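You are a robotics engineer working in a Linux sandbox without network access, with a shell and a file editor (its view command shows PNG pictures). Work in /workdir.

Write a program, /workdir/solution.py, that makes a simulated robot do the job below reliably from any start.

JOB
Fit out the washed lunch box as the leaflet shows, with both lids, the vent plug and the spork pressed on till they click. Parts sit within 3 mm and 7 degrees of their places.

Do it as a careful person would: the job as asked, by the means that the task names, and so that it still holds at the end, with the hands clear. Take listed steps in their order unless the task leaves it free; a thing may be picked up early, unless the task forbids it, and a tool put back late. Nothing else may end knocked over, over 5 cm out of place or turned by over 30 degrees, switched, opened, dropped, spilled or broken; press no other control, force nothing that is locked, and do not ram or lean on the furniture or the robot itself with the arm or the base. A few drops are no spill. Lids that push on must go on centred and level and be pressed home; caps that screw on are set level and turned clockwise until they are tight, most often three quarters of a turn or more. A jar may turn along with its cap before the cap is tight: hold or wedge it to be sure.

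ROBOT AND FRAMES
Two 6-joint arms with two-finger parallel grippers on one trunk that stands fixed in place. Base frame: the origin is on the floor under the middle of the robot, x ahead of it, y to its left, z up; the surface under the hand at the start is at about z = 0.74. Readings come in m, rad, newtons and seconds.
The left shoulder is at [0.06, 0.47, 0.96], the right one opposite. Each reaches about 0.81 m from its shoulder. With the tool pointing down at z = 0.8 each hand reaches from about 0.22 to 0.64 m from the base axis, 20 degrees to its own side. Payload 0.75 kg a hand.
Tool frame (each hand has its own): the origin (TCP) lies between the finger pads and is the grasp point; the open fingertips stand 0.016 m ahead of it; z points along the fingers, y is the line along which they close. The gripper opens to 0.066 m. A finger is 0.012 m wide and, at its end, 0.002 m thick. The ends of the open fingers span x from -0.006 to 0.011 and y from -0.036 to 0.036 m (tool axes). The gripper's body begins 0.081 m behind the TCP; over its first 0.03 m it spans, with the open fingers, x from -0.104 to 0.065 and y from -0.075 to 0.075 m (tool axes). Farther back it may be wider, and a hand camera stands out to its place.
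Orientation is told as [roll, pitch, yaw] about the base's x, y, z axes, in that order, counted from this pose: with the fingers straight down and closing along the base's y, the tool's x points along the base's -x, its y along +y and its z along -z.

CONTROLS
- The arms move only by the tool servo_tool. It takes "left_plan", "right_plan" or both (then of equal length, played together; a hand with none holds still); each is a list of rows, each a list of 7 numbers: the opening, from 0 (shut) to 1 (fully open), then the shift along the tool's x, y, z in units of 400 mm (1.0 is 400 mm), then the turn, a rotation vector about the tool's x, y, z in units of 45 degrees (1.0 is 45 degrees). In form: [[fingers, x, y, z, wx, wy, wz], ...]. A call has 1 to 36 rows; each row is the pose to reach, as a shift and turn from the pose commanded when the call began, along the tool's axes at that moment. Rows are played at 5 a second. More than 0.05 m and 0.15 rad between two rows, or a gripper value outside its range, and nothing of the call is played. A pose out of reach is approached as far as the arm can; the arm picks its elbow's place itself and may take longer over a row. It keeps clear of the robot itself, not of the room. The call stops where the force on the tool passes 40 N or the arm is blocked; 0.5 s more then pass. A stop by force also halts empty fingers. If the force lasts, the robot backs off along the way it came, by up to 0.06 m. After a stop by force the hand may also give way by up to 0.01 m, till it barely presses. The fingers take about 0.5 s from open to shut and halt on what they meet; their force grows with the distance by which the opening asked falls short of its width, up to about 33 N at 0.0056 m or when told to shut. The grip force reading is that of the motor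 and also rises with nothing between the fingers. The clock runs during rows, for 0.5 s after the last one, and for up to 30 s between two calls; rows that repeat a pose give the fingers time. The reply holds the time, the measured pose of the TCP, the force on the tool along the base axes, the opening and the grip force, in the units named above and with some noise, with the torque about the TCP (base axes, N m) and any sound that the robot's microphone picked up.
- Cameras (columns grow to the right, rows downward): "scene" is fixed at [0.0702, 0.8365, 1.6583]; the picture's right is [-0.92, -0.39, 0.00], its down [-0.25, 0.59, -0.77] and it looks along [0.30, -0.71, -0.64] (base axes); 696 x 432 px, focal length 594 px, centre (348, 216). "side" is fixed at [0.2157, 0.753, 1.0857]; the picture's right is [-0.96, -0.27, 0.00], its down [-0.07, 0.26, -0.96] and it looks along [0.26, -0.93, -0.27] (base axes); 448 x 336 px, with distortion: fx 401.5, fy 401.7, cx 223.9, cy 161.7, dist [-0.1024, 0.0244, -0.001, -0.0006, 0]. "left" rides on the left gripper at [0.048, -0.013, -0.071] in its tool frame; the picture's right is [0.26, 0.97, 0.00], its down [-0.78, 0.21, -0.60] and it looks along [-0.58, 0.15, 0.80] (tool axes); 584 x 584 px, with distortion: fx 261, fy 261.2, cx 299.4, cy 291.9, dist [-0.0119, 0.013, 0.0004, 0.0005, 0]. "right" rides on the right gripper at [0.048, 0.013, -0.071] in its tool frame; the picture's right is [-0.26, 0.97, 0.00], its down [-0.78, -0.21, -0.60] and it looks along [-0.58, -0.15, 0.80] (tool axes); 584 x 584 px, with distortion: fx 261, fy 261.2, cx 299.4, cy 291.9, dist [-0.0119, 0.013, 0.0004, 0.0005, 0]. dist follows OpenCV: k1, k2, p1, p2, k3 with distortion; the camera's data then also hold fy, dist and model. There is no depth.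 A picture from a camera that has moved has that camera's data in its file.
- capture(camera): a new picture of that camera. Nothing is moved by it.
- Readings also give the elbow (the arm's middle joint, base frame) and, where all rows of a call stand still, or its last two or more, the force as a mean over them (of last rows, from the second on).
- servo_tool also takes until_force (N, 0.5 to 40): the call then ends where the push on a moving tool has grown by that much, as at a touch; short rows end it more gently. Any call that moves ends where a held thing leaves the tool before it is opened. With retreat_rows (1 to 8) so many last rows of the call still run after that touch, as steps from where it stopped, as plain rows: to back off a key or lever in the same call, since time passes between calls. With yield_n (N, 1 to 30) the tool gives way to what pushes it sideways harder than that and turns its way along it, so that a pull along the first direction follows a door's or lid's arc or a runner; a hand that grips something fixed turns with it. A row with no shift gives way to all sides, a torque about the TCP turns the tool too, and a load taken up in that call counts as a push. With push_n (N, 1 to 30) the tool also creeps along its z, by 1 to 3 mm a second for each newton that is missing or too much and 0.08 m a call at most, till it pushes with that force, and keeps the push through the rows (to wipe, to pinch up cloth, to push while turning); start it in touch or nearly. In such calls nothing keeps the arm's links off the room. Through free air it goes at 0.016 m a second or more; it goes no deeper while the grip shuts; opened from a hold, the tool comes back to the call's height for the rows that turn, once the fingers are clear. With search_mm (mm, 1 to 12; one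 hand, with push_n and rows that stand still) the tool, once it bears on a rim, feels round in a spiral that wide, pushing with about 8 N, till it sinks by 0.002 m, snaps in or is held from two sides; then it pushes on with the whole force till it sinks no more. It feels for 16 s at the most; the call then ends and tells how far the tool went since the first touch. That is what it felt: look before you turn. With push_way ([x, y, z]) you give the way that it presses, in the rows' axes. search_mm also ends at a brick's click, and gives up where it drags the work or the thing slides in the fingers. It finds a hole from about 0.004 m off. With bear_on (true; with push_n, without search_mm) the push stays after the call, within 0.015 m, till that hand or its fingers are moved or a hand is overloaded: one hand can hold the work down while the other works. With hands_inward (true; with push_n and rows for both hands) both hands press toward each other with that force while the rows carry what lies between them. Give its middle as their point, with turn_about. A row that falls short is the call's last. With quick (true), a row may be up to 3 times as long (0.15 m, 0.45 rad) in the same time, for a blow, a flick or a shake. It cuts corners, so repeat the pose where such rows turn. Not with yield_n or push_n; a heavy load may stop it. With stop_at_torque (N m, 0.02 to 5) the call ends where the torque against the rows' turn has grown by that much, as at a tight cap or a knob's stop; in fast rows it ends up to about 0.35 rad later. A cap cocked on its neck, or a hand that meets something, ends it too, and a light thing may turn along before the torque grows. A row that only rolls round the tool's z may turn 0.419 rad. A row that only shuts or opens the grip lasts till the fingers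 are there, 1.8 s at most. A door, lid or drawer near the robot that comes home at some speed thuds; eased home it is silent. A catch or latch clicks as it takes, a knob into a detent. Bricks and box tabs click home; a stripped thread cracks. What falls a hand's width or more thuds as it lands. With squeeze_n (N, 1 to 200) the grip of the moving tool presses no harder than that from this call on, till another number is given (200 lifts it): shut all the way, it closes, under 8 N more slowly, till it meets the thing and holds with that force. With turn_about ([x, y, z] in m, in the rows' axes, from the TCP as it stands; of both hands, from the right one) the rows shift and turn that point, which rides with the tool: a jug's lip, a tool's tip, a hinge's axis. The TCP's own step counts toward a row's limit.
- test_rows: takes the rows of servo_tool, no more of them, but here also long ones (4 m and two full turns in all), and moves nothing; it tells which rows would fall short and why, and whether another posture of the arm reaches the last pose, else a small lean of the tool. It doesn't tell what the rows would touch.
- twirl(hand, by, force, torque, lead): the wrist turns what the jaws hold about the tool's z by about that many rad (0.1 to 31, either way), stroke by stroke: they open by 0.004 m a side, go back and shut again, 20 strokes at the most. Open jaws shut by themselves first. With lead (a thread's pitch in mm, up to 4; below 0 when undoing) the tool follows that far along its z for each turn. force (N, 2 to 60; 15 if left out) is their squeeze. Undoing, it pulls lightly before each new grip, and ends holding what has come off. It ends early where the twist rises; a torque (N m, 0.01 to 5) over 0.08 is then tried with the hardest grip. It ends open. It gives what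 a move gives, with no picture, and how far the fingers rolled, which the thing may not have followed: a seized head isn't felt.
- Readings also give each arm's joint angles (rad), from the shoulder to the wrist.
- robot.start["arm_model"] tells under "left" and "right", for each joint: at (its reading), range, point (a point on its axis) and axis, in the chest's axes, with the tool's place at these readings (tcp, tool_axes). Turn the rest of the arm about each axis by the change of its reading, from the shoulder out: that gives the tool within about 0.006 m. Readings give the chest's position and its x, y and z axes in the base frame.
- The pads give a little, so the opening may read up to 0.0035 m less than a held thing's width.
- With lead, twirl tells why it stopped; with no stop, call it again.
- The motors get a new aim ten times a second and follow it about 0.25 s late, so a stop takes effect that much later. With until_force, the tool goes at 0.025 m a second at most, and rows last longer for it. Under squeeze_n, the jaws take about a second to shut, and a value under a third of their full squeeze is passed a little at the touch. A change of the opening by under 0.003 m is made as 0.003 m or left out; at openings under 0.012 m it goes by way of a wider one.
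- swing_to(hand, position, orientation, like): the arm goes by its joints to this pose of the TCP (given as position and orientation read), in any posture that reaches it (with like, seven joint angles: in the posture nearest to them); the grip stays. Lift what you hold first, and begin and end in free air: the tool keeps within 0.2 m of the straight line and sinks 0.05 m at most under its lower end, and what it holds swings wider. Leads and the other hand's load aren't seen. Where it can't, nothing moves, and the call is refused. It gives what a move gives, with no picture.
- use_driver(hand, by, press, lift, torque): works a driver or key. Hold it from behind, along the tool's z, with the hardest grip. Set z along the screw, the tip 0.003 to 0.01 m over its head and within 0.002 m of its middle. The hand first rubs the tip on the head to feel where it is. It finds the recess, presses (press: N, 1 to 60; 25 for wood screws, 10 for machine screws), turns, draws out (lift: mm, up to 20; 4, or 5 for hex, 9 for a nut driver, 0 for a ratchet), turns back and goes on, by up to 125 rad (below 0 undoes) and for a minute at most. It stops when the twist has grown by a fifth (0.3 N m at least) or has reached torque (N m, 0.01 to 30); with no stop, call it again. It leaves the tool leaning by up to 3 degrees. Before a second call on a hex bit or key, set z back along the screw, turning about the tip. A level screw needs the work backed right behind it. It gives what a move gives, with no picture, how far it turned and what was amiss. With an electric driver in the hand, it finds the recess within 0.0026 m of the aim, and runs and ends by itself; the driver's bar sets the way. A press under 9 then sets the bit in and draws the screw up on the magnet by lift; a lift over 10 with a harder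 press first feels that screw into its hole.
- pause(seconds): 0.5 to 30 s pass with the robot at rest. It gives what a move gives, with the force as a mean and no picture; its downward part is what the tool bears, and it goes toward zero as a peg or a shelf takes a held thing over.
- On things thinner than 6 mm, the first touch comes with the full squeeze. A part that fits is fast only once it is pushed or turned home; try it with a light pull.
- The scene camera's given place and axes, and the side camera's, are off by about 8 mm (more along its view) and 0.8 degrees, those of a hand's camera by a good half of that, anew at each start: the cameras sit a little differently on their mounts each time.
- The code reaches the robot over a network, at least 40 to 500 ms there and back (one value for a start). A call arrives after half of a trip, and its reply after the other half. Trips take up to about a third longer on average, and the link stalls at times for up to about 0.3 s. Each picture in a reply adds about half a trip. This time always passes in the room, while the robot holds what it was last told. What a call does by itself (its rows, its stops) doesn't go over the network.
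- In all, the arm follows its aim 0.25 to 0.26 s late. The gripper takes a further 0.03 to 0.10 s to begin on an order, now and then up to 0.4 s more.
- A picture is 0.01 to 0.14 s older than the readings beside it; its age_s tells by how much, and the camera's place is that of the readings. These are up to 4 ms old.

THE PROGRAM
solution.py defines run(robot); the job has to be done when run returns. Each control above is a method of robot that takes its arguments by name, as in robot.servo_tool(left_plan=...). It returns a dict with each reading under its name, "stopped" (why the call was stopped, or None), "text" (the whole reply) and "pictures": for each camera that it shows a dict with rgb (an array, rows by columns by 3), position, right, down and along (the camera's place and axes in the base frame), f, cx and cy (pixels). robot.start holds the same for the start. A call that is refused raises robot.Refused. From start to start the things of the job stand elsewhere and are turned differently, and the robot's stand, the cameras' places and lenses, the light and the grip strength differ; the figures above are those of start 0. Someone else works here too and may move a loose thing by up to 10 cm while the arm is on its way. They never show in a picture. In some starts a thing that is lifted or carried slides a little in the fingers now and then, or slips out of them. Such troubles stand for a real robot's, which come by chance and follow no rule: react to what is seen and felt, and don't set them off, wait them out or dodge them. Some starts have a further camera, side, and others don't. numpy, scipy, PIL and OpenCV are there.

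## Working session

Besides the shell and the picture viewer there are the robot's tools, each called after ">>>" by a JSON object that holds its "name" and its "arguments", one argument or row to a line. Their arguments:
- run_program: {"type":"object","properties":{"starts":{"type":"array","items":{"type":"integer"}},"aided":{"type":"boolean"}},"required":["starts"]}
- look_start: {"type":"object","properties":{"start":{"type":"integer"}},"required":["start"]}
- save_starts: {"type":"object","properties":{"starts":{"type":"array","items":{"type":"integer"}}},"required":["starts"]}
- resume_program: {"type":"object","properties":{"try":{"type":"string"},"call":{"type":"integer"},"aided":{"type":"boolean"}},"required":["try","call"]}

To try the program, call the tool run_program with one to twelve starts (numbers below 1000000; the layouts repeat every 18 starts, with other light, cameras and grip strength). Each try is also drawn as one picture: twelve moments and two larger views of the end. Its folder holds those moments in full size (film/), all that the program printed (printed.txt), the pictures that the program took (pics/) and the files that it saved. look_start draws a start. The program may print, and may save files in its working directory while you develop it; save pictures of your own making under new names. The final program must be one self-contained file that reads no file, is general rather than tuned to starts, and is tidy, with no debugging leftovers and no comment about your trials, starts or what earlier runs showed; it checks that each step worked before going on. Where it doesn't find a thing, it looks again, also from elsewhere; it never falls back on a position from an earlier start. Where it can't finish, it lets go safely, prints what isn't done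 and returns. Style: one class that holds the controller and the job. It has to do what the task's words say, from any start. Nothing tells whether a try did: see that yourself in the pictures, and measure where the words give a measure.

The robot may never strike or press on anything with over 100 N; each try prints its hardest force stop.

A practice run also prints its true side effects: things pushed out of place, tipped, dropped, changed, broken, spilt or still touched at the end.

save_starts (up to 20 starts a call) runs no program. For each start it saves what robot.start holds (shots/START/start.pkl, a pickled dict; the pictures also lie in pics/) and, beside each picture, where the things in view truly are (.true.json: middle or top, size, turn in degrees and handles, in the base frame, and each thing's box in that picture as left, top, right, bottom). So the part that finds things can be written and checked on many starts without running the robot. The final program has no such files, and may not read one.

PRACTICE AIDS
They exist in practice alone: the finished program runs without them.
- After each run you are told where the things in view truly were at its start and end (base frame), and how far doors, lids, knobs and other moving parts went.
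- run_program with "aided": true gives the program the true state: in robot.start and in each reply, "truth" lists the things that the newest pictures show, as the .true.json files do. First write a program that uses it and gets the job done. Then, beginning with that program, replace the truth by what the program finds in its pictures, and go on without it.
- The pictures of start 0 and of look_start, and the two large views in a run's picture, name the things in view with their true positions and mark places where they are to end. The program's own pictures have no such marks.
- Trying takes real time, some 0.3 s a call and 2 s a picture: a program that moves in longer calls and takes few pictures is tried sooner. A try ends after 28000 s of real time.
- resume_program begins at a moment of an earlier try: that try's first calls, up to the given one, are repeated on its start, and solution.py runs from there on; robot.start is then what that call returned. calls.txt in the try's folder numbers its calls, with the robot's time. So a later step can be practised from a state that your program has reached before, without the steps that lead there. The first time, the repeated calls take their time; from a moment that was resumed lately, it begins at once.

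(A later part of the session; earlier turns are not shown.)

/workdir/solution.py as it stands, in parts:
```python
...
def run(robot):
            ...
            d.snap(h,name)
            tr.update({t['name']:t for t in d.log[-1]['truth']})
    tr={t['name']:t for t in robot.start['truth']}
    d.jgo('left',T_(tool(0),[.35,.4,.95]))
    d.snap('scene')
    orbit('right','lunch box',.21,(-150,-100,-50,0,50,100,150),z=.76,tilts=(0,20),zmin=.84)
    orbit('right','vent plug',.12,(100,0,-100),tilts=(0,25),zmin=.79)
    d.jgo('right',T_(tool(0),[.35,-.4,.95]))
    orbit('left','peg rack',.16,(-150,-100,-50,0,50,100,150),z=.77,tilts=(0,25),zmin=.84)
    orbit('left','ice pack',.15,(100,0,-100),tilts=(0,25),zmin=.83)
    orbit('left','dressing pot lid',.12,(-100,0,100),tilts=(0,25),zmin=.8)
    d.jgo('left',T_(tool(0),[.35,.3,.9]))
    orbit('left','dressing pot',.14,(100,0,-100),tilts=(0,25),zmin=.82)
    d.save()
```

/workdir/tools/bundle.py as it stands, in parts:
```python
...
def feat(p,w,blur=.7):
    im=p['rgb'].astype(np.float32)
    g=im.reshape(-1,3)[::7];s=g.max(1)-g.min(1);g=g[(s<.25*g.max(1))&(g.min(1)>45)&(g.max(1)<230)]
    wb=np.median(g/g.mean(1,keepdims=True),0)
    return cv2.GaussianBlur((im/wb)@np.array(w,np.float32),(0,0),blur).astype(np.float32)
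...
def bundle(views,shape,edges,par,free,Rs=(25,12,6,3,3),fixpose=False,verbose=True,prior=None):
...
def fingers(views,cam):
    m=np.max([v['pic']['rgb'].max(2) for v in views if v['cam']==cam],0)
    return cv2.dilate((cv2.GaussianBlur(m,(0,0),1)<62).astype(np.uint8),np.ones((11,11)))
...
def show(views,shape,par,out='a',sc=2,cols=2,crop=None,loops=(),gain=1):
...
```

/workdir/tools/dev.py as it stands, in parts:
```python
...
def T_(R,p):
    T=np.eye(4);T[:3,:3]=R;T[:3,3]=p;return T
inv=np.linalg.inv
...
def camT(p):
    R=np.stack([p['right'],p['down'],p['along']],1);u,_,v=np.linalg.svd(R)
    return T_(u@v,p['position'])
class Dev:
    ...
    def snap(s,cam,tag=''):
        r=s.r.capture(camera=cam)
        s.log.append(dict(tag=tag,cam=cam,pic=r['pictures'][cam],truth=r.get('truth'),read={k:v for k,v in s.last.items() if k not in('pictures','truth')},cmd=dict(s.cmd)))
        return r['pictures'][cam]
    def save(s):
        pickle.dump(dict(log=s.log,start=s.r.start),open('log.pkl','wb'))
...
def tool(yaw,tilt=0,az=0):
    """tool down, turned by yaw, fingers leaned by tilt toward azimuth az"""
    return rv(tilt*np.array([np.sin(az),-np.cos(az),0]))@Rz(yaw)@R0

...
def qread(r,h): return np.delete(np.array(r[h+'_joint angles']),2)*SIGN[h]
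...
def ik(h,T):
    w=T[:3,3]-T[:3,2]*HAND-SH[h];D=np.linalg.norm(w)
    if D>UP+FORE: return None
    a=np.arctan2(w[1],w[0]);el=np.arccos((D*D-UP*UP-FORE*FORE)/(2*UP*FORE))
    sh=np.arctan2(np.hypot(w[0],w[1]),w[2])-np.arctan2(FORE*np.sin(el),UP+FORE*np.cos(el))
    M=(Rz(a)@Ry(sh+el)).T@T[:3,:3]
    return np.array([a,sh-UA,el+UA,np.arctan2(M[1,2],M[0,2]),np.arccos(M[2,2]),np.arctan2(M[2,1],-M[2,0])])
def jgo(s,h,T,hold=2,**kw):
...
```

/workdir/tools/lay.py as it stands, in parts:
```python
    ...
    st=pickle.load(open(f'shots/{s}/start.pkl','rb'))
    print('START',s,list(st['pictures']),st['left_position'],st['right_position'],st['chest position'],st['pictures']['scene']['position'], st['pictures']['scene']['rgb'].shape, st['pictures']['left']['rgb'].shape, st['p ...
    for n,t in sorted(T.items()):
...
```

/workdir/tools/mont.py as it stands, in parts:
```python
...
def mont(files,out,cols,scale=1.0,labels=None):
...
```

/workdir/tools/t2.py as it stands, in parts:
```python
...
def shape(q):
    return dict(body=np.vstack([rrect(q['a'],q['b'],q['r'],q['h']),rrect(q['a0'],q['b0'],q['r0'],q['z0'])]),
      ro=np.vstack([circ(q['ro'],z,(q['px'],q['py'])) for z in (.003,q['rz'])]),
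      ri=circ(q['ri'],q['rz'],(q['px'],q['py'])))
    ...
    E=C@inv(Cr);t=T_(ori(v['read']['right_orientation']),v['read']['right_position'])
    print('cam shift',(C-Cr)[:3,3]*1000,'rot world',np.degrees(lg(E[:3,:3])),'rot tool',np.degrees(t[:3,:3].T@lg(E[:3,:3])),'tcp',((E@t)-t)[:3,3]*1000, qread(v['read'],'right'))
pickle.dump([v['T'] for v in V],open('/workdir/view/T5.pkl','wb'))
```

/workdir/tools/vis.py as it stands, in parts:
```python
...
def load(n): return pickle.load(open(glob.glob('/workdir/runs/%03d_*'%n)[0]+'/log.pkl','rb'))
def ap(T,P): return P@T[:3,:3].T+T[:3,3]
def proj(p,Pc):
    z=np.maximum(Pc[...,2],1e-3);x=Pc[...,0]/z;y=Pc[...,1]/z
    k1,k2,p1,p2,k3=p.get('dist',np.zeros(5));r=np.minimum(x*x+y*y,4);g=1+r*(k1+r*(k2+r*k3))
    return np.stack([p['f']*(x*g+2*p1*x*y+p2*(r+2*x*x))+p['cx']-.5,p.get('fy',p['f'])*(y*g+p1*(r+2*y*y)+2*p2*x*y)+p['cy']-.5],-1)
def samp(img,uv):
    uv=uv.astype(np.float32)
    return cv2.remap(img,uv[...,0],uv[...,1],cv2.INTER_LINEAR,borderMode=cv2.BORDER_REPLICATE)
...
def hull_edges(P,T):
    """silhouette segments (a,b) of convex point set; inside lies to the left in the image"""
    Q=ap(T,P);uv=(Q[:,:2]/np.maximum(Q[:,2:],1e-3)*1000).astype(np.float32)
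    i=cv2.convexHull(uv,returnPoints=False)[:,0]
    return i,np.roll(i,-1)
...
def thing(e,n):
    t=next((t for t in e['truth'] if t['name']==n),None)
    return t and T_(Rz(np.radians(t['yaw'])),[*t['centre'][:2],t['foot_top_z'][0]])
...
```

View /workdir/view/a.png

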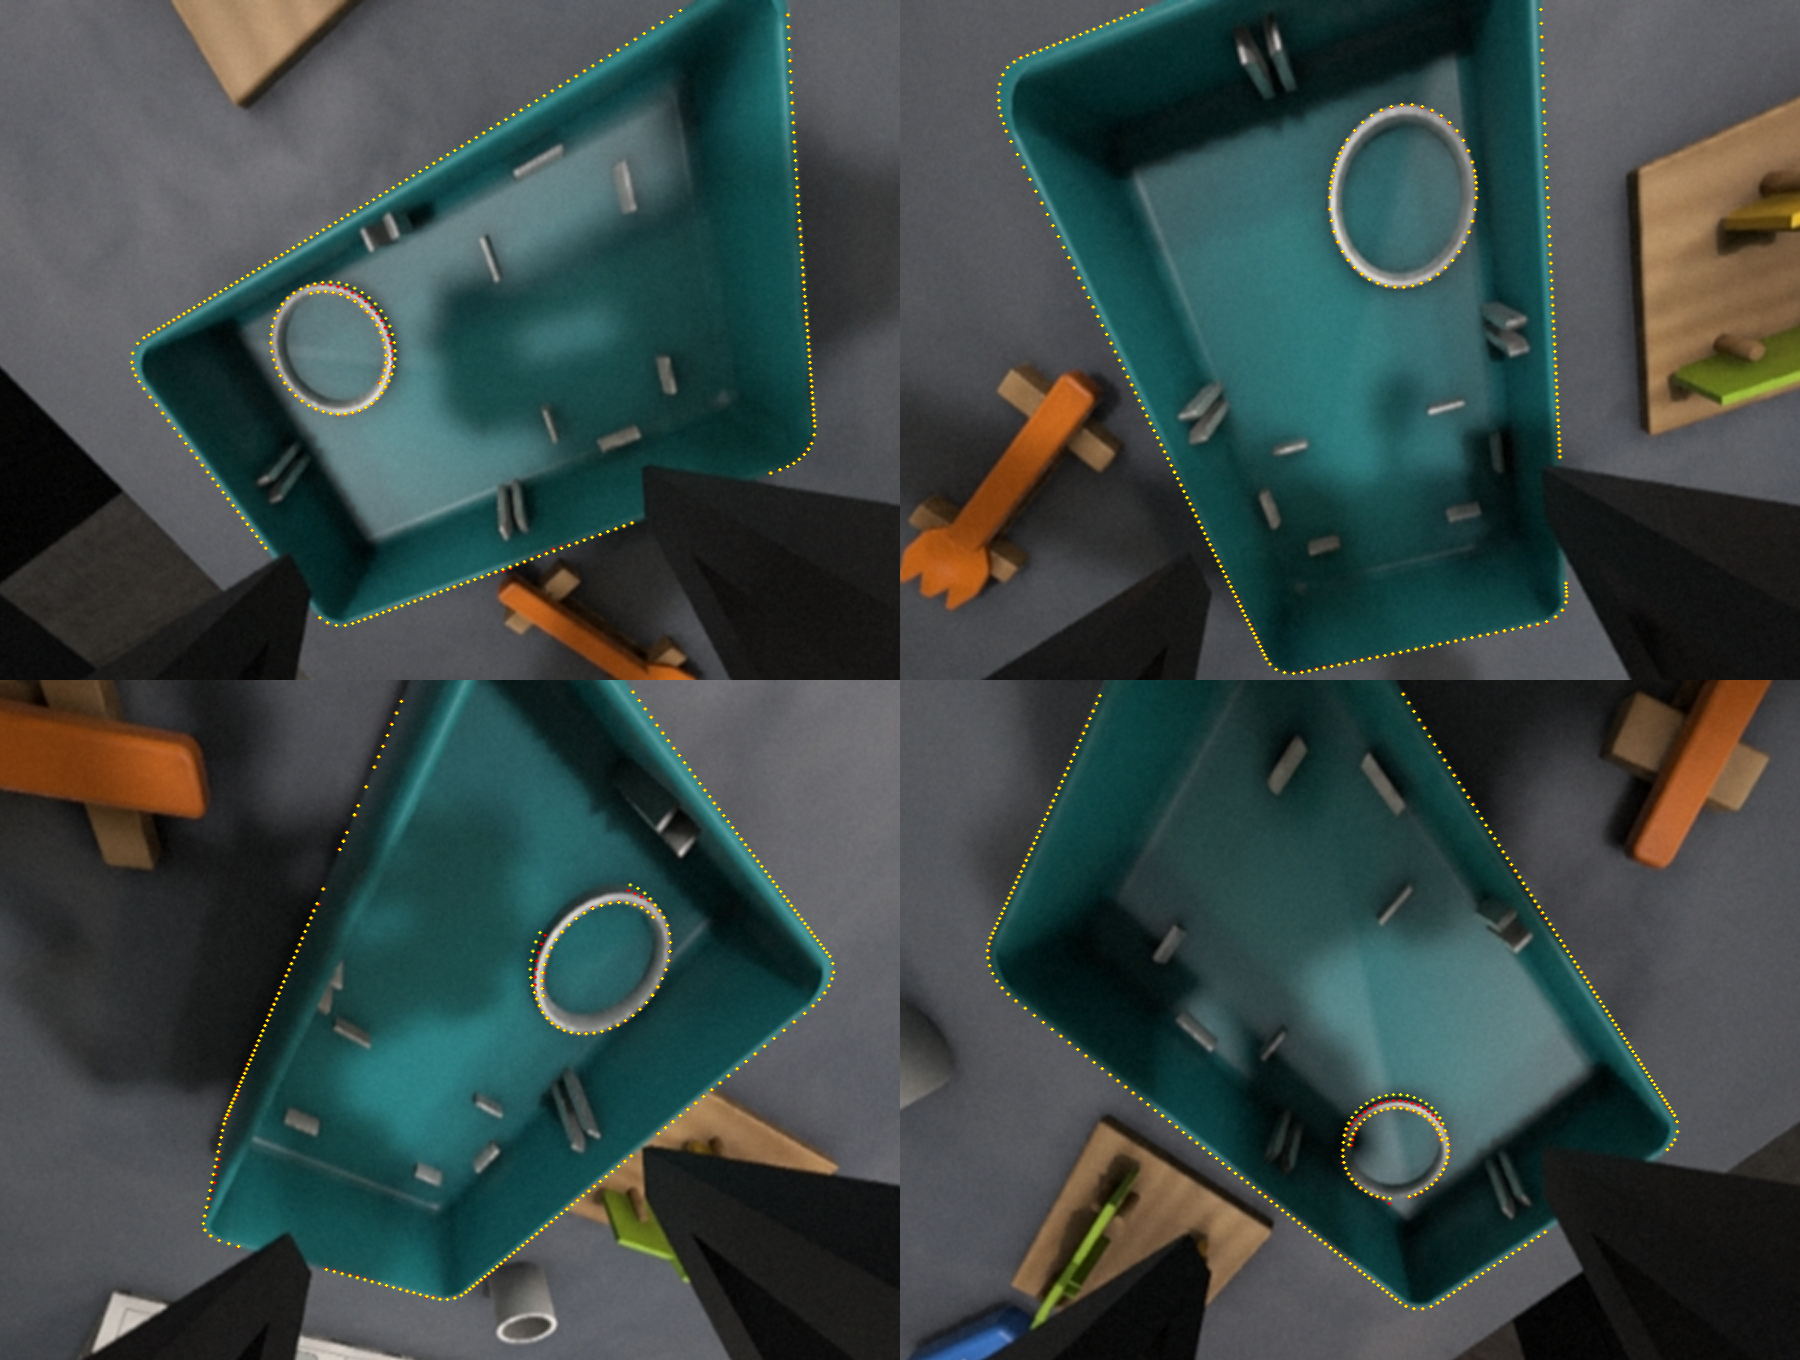

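```bash
cd /workdir; cat >> tools/bundle.py <<'E'
def ortho(views,o,u,w,ur,wr,res=8,mode='median',gain=1.5,grid=10,vis=None):
    """plane o+u*a+w*b (mm), a to the right, b up"""
    a=np.arange(ur[0],ur[1],1/res)+.5/res;b=np.arange(wr[1],wr[0],-1/res)-.5/res
    X=(np.array(o,float)+a[None,:,None]*np.array(u,float)+b[:,None,None]*np.array(w,float))/1000
    st=[]
    for v in views:
        p=v['pic'];uv=proj(p,ap(v['T'],X)).astype(np.float32)
        im=cv2.remap(p['rgb'][...,::-1].astype(np.float32),uv[...,0],uv[...,1],cv2.INTER_CUBIC)
        ok=(uv>0).all(-1)&(uv<583).all(-1)
        if 'fing' in v: ok&=samp(v['fing'],uv)==0
        if vis: ok&=vis(X.reshape(-1,3),inv(v['T'])[:3,3]).reshape(ok.shape)
        im[~ok]=np.nan;st.append(im)
    import warnings;warnings.simplefilter('ignore')
    im=np.nan_to_num(dict(median=np.nanmedian,mean=np.nanmean,min=np.nanmin,max=np.nanmax)[mode](st,0))
    im=np.clip(im*gain,0,255).astype(np.uint8);ov=im.copy()
    for x in range(int(np.ceil(ur[0]/grid))*grid,int(ur[1])+1,grid):
        c=int((x-ur[0])*res);cv2.line(ov,(c,0),(c,im.shape[0]),(0,255,255),1);cv2.putText(im,str(x),(c+2,12),0,.45,(255,255,255),1);cv2.putText(ov,str(x),(c+2,12),0,.45,(255,255,255),1)
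    for y in range(int(np.ceil(wr[0]/grid))*grid,int(wr[1])+1,grid):
        c=int((wr[1]-y)*res);cv2.line(ov,(0,c),(im.shape[1],c),(0,255,255),1);cv2.putText(im,str(y),(2,c-2),0,.45,(255,255,255),1);cv2.putText(ov,str(y),(2,c-2),0,.45,(255,255,255),1)
    return cv2.addWeighted(im,.7,ov,.3,0)
E
cat > tools/t3.py <<'E'
from bundle import *
V=load(5)['log'][1:13]
fm=fingers(load(5)['log'],'right')
for v,T in zip(V,pickle.load(open('/workdir/view/T5.pkl','rb'))): v['T']=T;v['fing']=fm
a=ortho(V,(0,0,8),(1,0,0),(0,1,0),(-95,95),(-60,60),6,vis=inbox)
b=np.vstack([np.hstack([ortho(V,(0,0,z),(1,0,0),(0,1,0),r[:2],r[2:],12,vis=inbox,grid=5,gain=2) for r in ((-5,20,40,60),(-5,20,-60,-40),(75,95,-10,10))]) for z in (34,38,42)])
c=np.hstack([ortho([v for v in V if inv(v['T'])[1,3]<.02],(0,51,0),(1,0,0),(0,0,1),(-10,25),(-2,62),9,vis=inbox,grid=5,gain=2),ortho([v for v in V if inv(v['T'])[1,3]>-.02],(0,-51,0),(1,0,0),(0,0,1),(-10,25),(-2,62),9,vis=inbox,grid=5,gain=2),ortho([v for v in V if inv(v['T'])[0,3]<.03],(85,0,0),(0,1,0),(0,0,1),(-18,17),(-2,62),9,vis=inbox,grid=5,gain=2)])
mont([a,b,c],'/workdir/view/a.png',2)
E
python3 tools/t3.py
```

```text
(no output)
```

View /workdir/view/a.png

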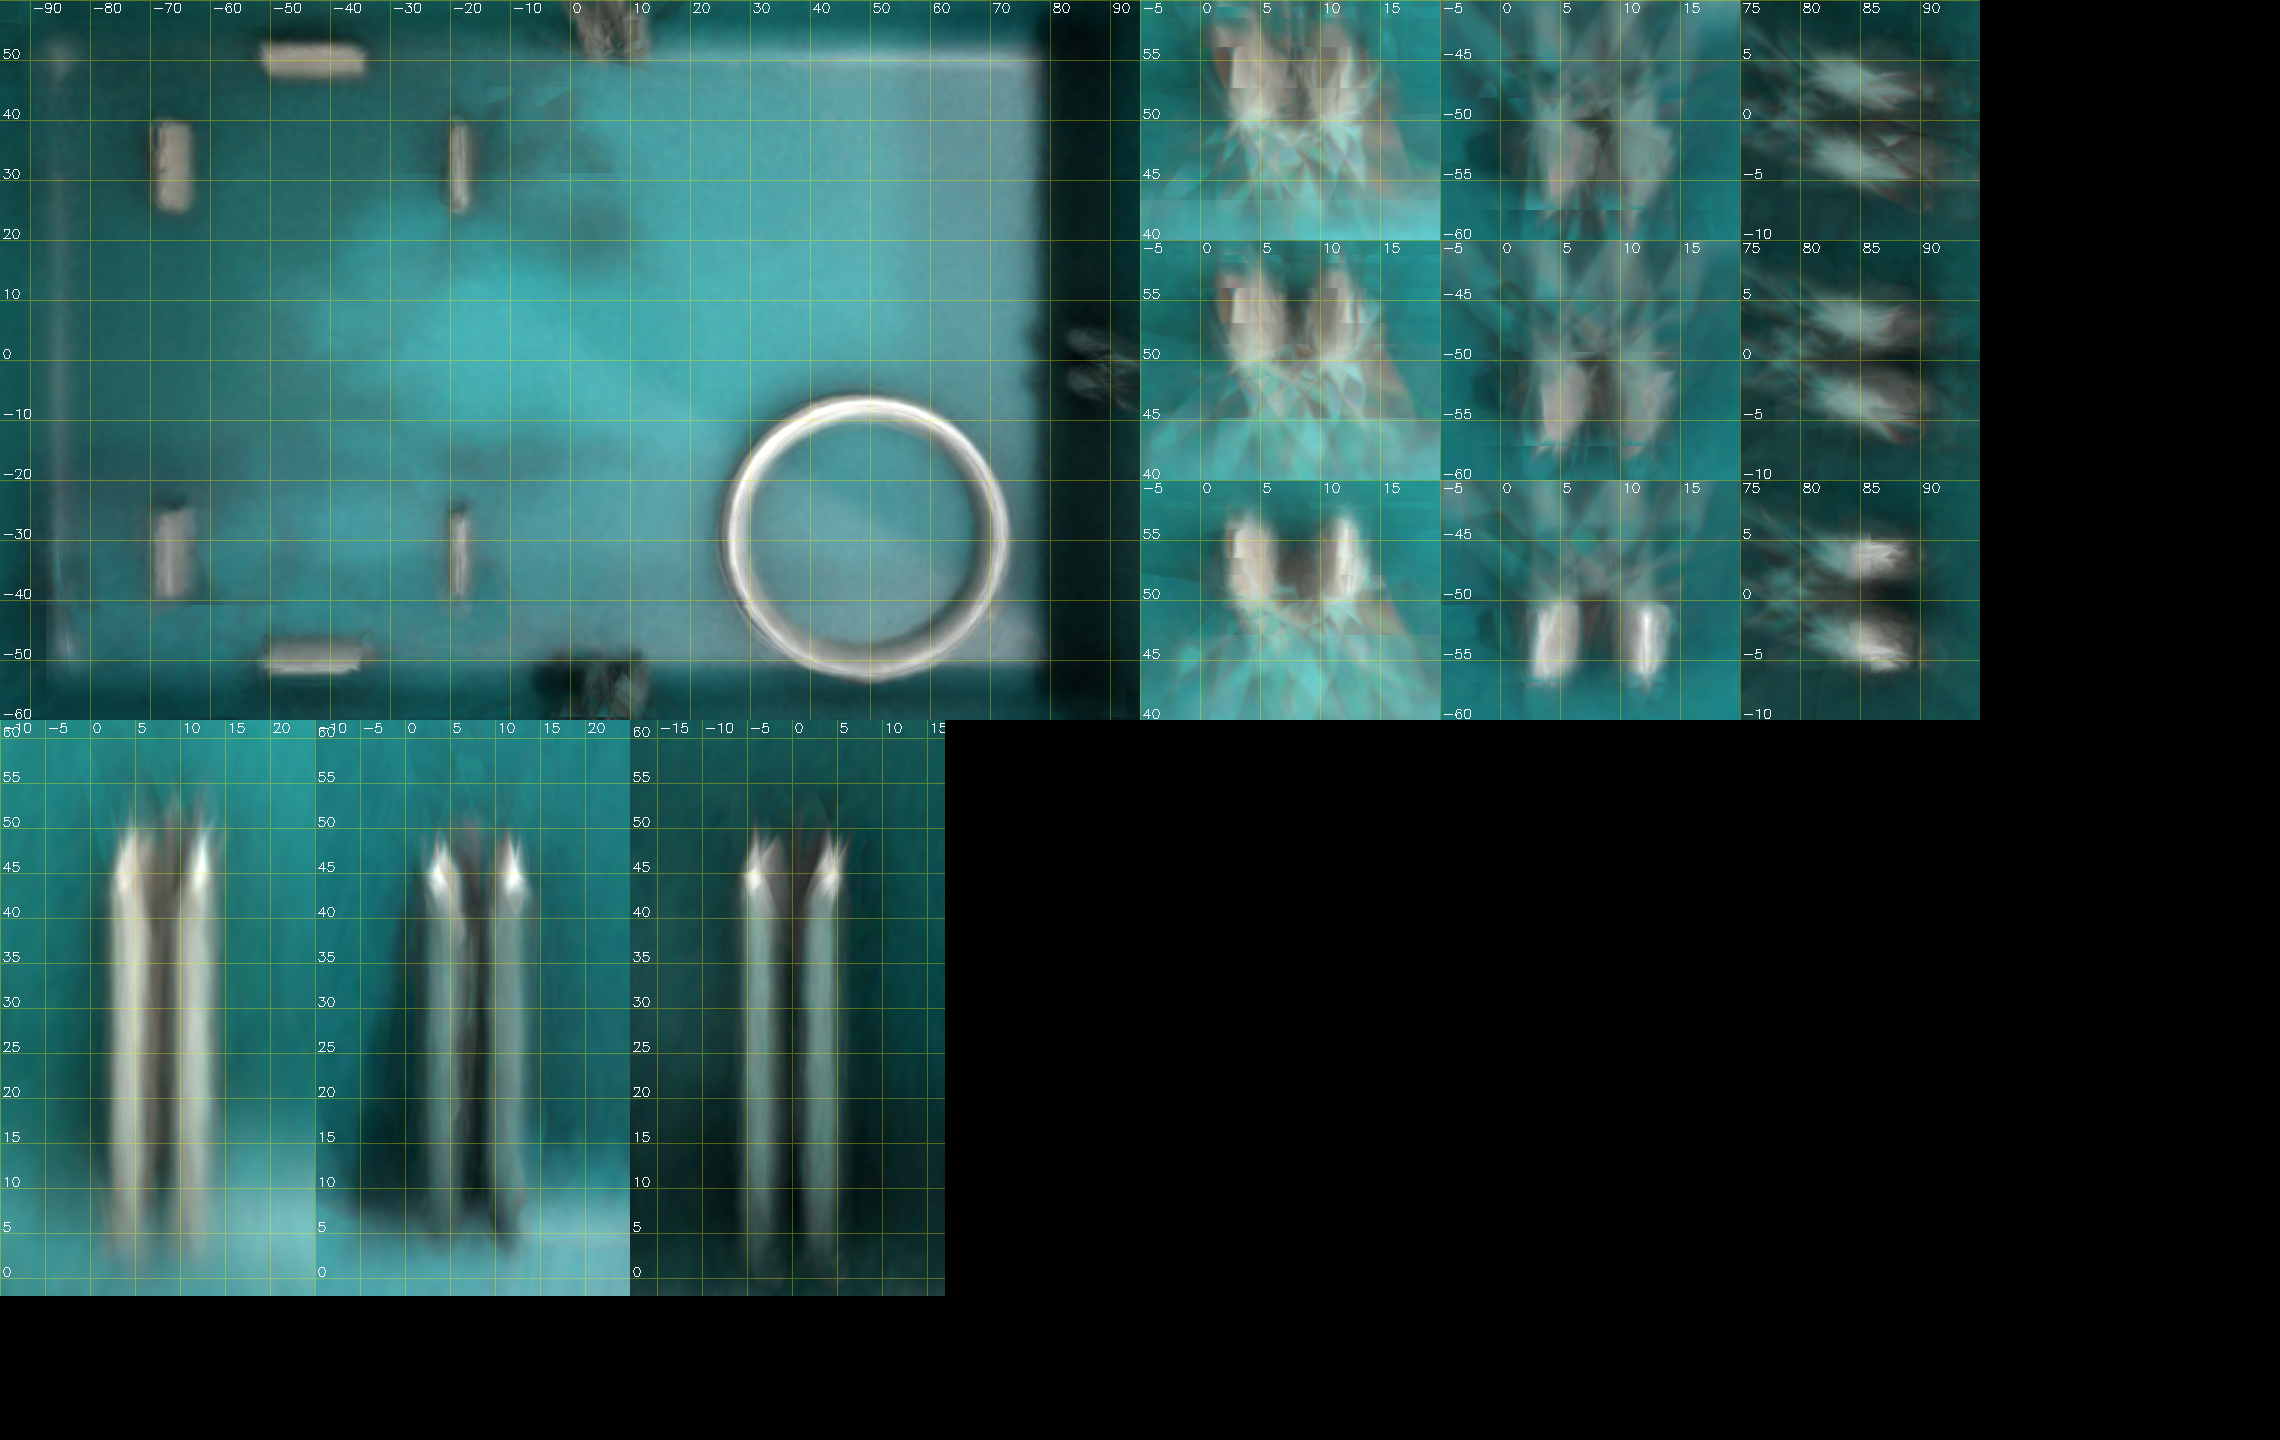

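```bash
cd /workdir; cat > tools/t4.py <<'E'
from bundle import *
L=load(5)['log'];V=L[19:31]
fm=fingers(L,'left')
for v in V:
    p=v['pic'];v['T']=inv(camT(p))@thing(v,'peg rack');v['wood']=feat(p,(1,0,-1));v['green']=feat(p,(-1,1.5,-.5));v['yel']=feat(p,(0,1,-1.4));v['fing']=fm
def slab(a,y,t,z0,z1,x0=0): return np.array([[x0+sx*a,y+sy*t,z] for sx in(-1,1) for sy in(-1,1) for z in(z0,z1)])
def shape(q):
    return dict(base=slab(.062,0,.045,q['zb'],.01),L=slab(q['La'],q['Ly'],q['t'],.01,q['Lh'],q['Lx']),Lt=slab(q['Lta'],q['Ly'],q['t'],.04,q['Lth'],q['Lx']),
       S=slab(q['Sa'],q['Sy'],q['t'],.01,q['Sh'],q['Sx']),St=slab(q['Sta'],q['Sy'],q['t'],.04,q['Sth'],q['Sx']))
def edges(S,T,R,q):
    o=[('base',*hull_edges(S['base'],T),'wood',8,None,1)]
    if R<=6:
        for n,f in(('L','green'),('S','yel')):
            o.append((n,*hull_edges(S[n],T),f,5,lambda X,c:(abs(X[:,0])>.02)&(X[:,2]>.03),1))
            o.append((n+'t',*hull_edges(S[n+'t'],T),f,5,lambda X,c:X[:,2]>.052,1))
    return o
par=dict(zb=0.,La=.0555,Ly=.022,t=.0015,Lh=.048,Lta=.015,Lth=.058,Lx=0.,Sa=.0395,Sy=-.022,Sh=.048,Sta=.015,Sth=.058,Sx=0.)
bundle(V,shape,edges,par,[],Rs=(30,20,12,8))
bundle(V,shape,edges,par,list(par),Rs=(6,6,4,3,3))
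show(V[1::2],shape,par,crop=(130,20,470,330),cols=3,sc=1.8)
for v in V:
    C=thing(v,'peg rack')@inv(v['T']);Cr=camT(v['pic'])
    E=C@inv(Cr);t=T_(ori(v['read']['left_orientation']),v['read']['left_position'])
    print('cam shift',(C-Cr)[:3,3]*1000,'rot world',np.degrees(lg(E[:3,:3])),'rot tool',np.degrees(t[:3,:3].T@lg(E[:3,:3])),'tcp',((E@t)-t)[:3,3]*1000, qread(v['read'],'left'))
pickle.dump([v['T'] for v in V],open('/workdir/view/T5r.pkl','wb'))
W=[v for v in V if inv(v['T'])[1,3]<-.02]
a=ortho(W,(0,par['Ly']*1000-7,0),(1,0,0),(0,0,1),(-60,60),(5,62),7,grid=5)
b=ortho(W,(0,par['Ly']*1000-1.5,0),(1,0,0),(0,0,1),(-60,60),(5,62),7,grid=5)
c=ortho(V,(0,0,30),(1,0,0),(0,1,0),(-60,60),(-35,35),7,grid=5)
d=ortho([v for v in V if inv(v['T'])[1,3]<-.06],(0,par['Sy']*1000-1.5,0),(1,0,0),(0,0,1),(-60,60),(5,62),7,grid=5)
mont([a,b,c,d],'/workdir/view/b.png',2)
E
python3 tools/t4.py
```

```text
30 med 0.431 {}
20 med 0.26 {}
12 med 0.206 {}
8 med 0.182 {}
6 med 0.214 {'zb': 1.35, 'La': 55.23, 'Ly': 21.97, 't': 1.49, 'Lh': 47.21, 'Lta': 14.33, 'Lth': 58.83, 'Lx': -0.29, 'Sa': 39.37, 'Sy': -21.83, 'Sh': 47.78, 'Sta': 14.49, 'Sth': 59.7, 'Sx': -0.27}
6 med 0.216 {'zb': 2.91, 'La': 55.09, 'Ly': 21.92, 't': 1.52, 'Lh': 47.4, 'Lta': 13.68, 'Lth': 59.09, 'Lx': -0.34, 'Sa': 39.25, 'Sy': -21.72, 'Sh': 48.15, 'Sta': 14.59, 'Sth': 60.2, 'Sx': -0.5}
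4 med 0.19 {'zb': 3.81, 'La': 55.07, 'Ly': 21.98, 't': 1.53, 'Lh': 47.39, 'Lta': 13.61, 'Lth': 59.29, 'Lx': -0.33, 'Sa': 39.09, 'Sy': -21.52, 'Sh': 48.41, 'Sta': 14.67, 'Sth': 60.44, 'Sx': -0.49}
3 med 0.175 {'zb': 3.93, 'La': 55.03, 'Ly': 21.97, 't': 1.5, 'Lh': 47.54, 'Lta': 13.52, 'Lth': 59.36, 'Lx': -0.38, 'Sa': 39.05, 'Sy': -21.53, 'Sh': 48.4, 'Sta': 14.7, 'Sth': 60.42, 'Sx': -0.56}
3 med 0.167 {'zb': 4.34, 'La': 54.99, 'Ly': 21.94, 't': 1.51, 'Lh': 47.61, 'Lta': 13.5, 'Lth': 59.43, 'Lx': -0.35, 'Sa': 39.04, 'Sy': -21.54, 'Sh': 48.33, 'Sta': 14.36, 'Sth': 60.6, 'Sx': -0.54}
cam shift [10.1388  6.5892  1.9792] rot world [ 2.5663  2.6958 -2.5467] rot tool [ 1.6546 -3.3442  2.5334] tcp [ 7.048  11.9305  4.5186] [-0.845  0.78   1.038 -0.003  1.318  2.597]
cam shift [11.7712  8.7777  4.3337] rot world [ 2.6489  2.8717 -2.5897] rot tool [ 3.7826 -1.0102  2.5771] tcp [ 6.6457 13.6434  4.4865] [-0.853  0.838  0.932 -0.002  1.368  1.723]
cam shift [ 29.0101 -95.2775 -50.1147] rot world [ 24.5088  17.1846 -12.9038] rot tool [32.5554 -1.2801 -1.0033] tcp [  8.3138 -62.2737 -45.4714] [-0.646  1.04   0.606 -0.41   1.648  1.927]
cam shift [ 94.5102  -3.6097 -47.3687] rot world [ 2.2558 35.7363 -3.3636] rot tool [35.6889 -2.3603  3.7711] tcp [ 48.8585   0.136  -38.1885] [-0.845  0.932  0.801 -0.005  1.433  0.859]
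cam shift [ 7.662  12.3686  3.6619] rot world [ 1.013   2.1759 -3.6293] rot tool [3.5879 0.8054 2.3262] tcp [ 1.232  13.1848  2.3565] [-0.658  0.665  1.367 -0.471  0.956  1.283]
cam shift [-72.5284 -16.2918 -64.6915] rot world [  4.1699 -29.4744  -1.499 ] rot tool [-24.489  -16.9076   1.6722] tcp [-43.5331 -13.6087 -36.7888] [-0.82   0.915  0.784 -0.003  1.44   0.007]
cam shift [-19.9642 -96.6243 -50.4661] rot world [ 30.0727 -14.5407   7.0758] rot tool [-31.209   12.4461   6.0792] tcp [ -4.4498 -64.0611 -49.486 ] [-0.824  0.518  1.625 -0.016  0.581  0.019]
cam shift [5.5358 9.4104 6.7747] rot world [ 2.5603  3.0685 -2.624 ] rot tool [-2.6862  2.9689  2.6127] tcp [ 2.3557 10.4729  4.9142] [-0.806  0.873  0.864 -0.003  1.405 -0.846]
cam shift [25.6743 -7.7014 -6.1919] rot world [ 4.0879  8.0908 -1.268 ] rot tool [-3.5309  7.8608  3.0856] tcp [ 19.137   -5.7492 -14.8109] [-0.99   0.644  1.4    0.461  0.939 -1.281]
cam shift [ -5.035  -75.5193 -13.7776] rot world [22.9301  1.093  -5.4305] rot tool [-14.9536 -17.4067   5.4653] tcp [ -0.8303 -53.4578   8.417 ] [-0.803  0.808  0.986 -0.     1.346 -1.71 ]
cam shift [38.7614 -3.538  12.7636] rot world [ 3.6448 14.2379 -1.3397] rot tool [-11.7173   5.8005   6.8452] tcp [28.9377 -1.3458  9.3354] [-1.012  0.997  0.691  0.401  1.607 -1.943]
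cam shift [-37.4676 -13.6578   1.3266] rot world [  2.6934 -11.2412  -2.0732] rot tool [11.5814 -0.2366  1.9323] tcp [-22.0366  -9.8042   0.4791] [-0.819  0.794  1.052 -0.002  1.309 -2.606]
```

View /workdir/view/b.png

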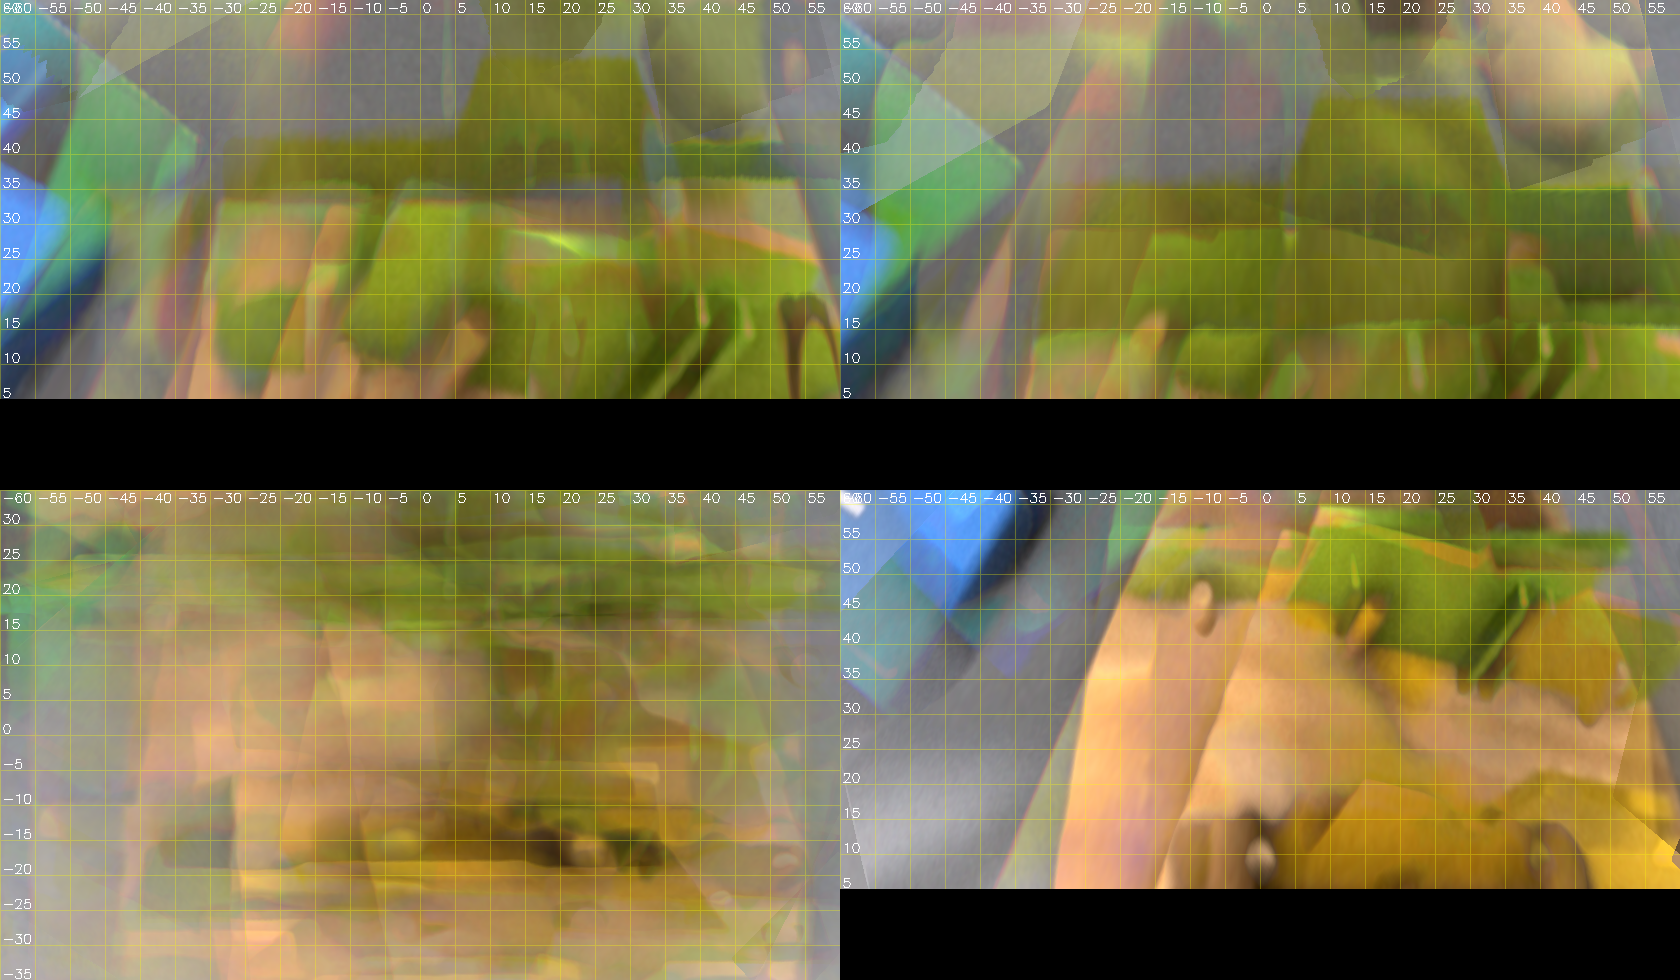

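```bash
cd /workdir; python3 - <<'E'
s=open('tools/t4.py').read()
s=s.replace("p=v['pic'];v['T']=inv(camT(p))@thing(v,'peg rack');","p=v['pic'];t=T_(ori(v['read']['left_orientation']),v['read']['left_position']);t2=T_(rv(np.radians([2.4,2.8,-2.6]))@t[:3,:3],t[:3,3]+[.004,.012,.004]);v['T']=inv(t2@inv(t)@camT(p))@thing(v,'peg rack');")
s=s.replace("Rs=(30,20,12,8)","Rs=(10,8,6,6)").replace("Lh=.048","Lh=.0475").replace("Lth=.058","Lth=.059").replace("Sth=.058","Sth=.059").replace("if R<=6:","if R<=16:")
open('tools/t4.py','w').write(s)
E
python3 tools/t4.py
```

```text
10 med 0.254 {}
8 med 0.233 {}
6 med 0.216 {}
6 med 0.216 {}
6 med 0.17 {'zb': 1.9, 'La': 55.28, 'Ly': 22.08, 't': 1.62, 'Lh': 46.64, 'Lta': 13.77, 'Lth': 58.56, 'Lx': -0.07, 'Sa': 39.48, 'Sy': -21.97, 'Sh': 46.73, 'Sta': 13.98, 'Sth': 58.68, 'Sx': -0.01}
6 med 0.165 {'zb': 2.5, 'La': 55.28, 'Ly': 22.05, 't': 1.62, 'Lh': 46.79, 'Lta': 13.43, 'Lth': 58.73, 'Lx': -0.07, 'Sa': 39.45, 'Sy': -21.94, 'Sh': 46.82, 'Sta': 13.77, 'Sth': 58.8, 'Sx': -0.03}
4 med 0.155 {'zb': 2.51, 'La': 55.2, 'Ly': 22.02, 't': 1.62, 'Lh': 46.89, 'Lta': 13.32, 'Lth': 58.86, 'Lx': -0.15, 'Sa': 39.45, 'Sy': -21.94, 'Sh': 46.86, 'Sta': 13.76, 'Sth': 58.89, 'Sx': -0.04}
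3 med 0.148 {'zb': 2.7, 'La': 55.19, 'Ly': 22.0, 't': 1.61, 'Lh': 47.0, 'Lta': 13.29, 'Lth': 58.96, 'Lx': -0.18, 'Sa': 39.47, 'Sy': -21.97, 'Sh': 46.87, 'Sta': 13.66, 'Sth': 58.94, 'Sx': -0.01}
3 med 0.146 {'zb': 2.64, 'La': 55.2, 'Ly': 22.01, 't': 1.61, 'Lh': 46.98, 'Lta': 13.31, 'Lth': 58.94, 'Lx': -0.16, 'Sa': 39.46, 'Sy': -21.97, 'Sh': 46.86, 'Sta': 13.68, 'Sth': 58.91, 'Sx': -0.02}
cam shift [10.5108  5.6819  1.8102] rot world [ 2.8114  2.8136 -2.5643] rot tool [ 1.8542 -3.5289  2.5504] tcp [ 7.2892 11.3342  4.4799] [-0.845  0.78   1.038 -0.003  1.318  2.597]
cam shift [11.9075  8.3805  4.4062] rot world [ 2.7623  2.9134 -2.5881] rot tool [ 3.9006 -0.9845  2.5755] tcp [ 6.7338 13.3864  4.5195] [-0.853  0.838  0.932 -0.002  1.368  1.723]
cam shift [10.6079  8.9842  4.1826] rot world [ 1.3391  2.4554 -3.5871] rot tool [ 3.7406 -1.3568  2.2038] tcp [ 5.7098 13.5325  5.4674] [-0.646  1.04   0.606 -0.41   1.648  1.927]
cam shift [9.6238 9.808  7.8718] rot world [ 3.0511  2.7112 -2.5678] rot tool [3.0613 2.7242 2.5419] tcp [ 4.0766 13.53    5.2102] [-0.845  0.932  0.801 -0.005  1.433  0.859]
cam shift [ 7.7873 13.3183  3.4785] rot world [ 0.8534  2.2196 -3.6221] rot tool [3.6072 0.6414 2.3133] tcp [ 1.3327 14.0092  2.3811] [-0.658  0.665  1.367 -0.471  0.956  1.283]
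cam shift [7.3644 9.9942 8.2491] rot world [ 2.9438  2.9769 -2.5703] rot tool [0.2062 4.1898 2.5567] tcp [ 2.3961 11.9153  4.7839] [-0.82   0.915  0.784 -0.003  1.44   0.007]
cam shift [ 6.7406 12.5974  4.4421] rot world [ 3.6462  2.9255 -2.5267] rot tool [0.7565 4.6798 2.4011] tcp [ 2.243  13.1494 -1.409 ] [-0.824  0.518  1.625 -0.016  0.581  0.019]
cam shift [4.9246 8.8125 6.6817] rot world [ 2.7281  2.893  -2.6026] rot tool [-2.8468  2.7868  2.5913] tcp [ 1.9676 10.0923  5.0047] [-0.806  0.873  0.864 -0.003  1.405 -0.846]
cam shift [ 6.6798 11.5092  2.2631] rot world [ 4.32    1.9113 -0.9777] rot tool [-3.6135  1.6815  2.7178] tcp [ 5.4621 13.6802  1.1265] [-0.99   0.644  1.4    0.461  0.939 -1.281]
cam shift [5.0676 5.8151 3.4316] rot world [ 2.7659  3.0073 -2.5253] rot tool [-4.0722 -0.3289  2.526 ] tcp [3.4136 8.351  4.6399] [-0.803  0.808  0.986 -0.     1.346 -1.71 ]
cam shift [6.7734 6.5978 2.3493] rot world [ 3.7189  3.146  -0.9575] rot tool [-3.9248 -1.0253  2.8617] tcp [5.5337 8.7825 4.7125] [-1.012  0.997  0.691  0.401  1.607 -1.943]
cam shift [6.9189 4.3506 1.3439] rot world [ 2.7154  2.8982 -2.4768] rot tool [-2.2184 -3.2963  2.4741] tcp [5.4775 8.592  4.7267] [-0.819  0.794  1.052 -0.002  1.309 -2.606]
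```

View /workdir/view/b.png

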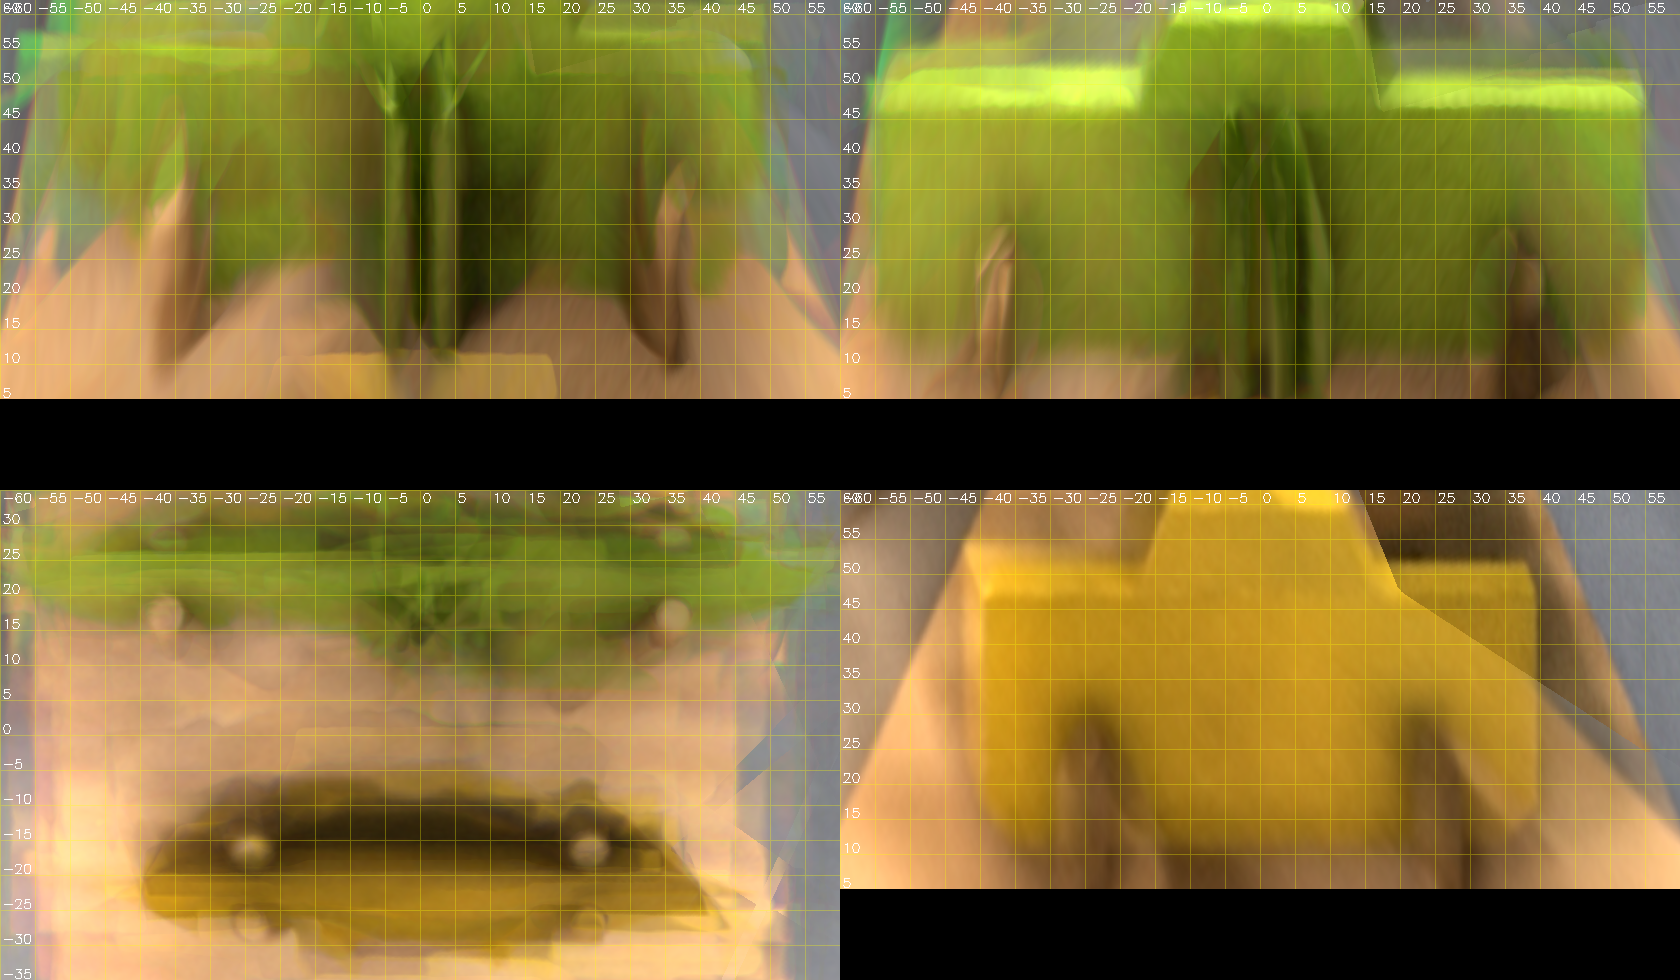

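```bash
cd /workdir; cat > solution.py <<'E'
import sys; sys.path.insert(0,'/workdir/tools')
from dev import *
def run(robot):
    d=Dev(robot);rng=np.random.default_rng(1)
    tr={t['name']:t for t in robot.start['truth']}
    d.jgo('left',T_(tool(0),[.35,.4,.95]))
    for h in ('right','left'):
        n=0;M=d.mount[h]
        while n<22:
            c=np.array(tr['lunch box']['centre'])
            el=np.radians(rng.uniform(30,90));az=rng.uniform(0,2*np.pi);dist=rng.uniform(.16,.32)
            cam=c+dist*np.array([np.cos(el)*np.cos(az),np.cos(el)*np.sin(az),np.sin(el)])
            R=tool(rng.uniform(-np.pi,np.pi),np.radians(rng.uniform(0,35)),rng.uniform(0,2*np.pi))
            T=T_(R,cam-R@M[:3,3]);q=ik(h,T)
            if q is None or q[2]<.45 or abs(q[5])>2.9 or abs(q[3])>1.2 or q[4]<.3 or q[1]>1.2 or T[2,3]<.84 or T[0,3]>.56 or T[0,3]<.25 or abs(T[1,3])>.4:continue
            x=(inv(T@M)@[*c,1])[:3];u=x[:2]/x[2]
            if abs(u[0])>.5 or not -.7<u[1]<-.3: continue
            r=d.jgo(h,T,hold=3);n+=1
            if r['stopped']:print(h,q)
            d.snap(h,'box')
            tr.update({t['name']:t for t in d.log[-1]['truth']})
        d.jgo(h,T_(tool(0),[.35,.4 if h=='left' else -.4,.95]))
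    d.save()
E
```

```text
(no output)
```

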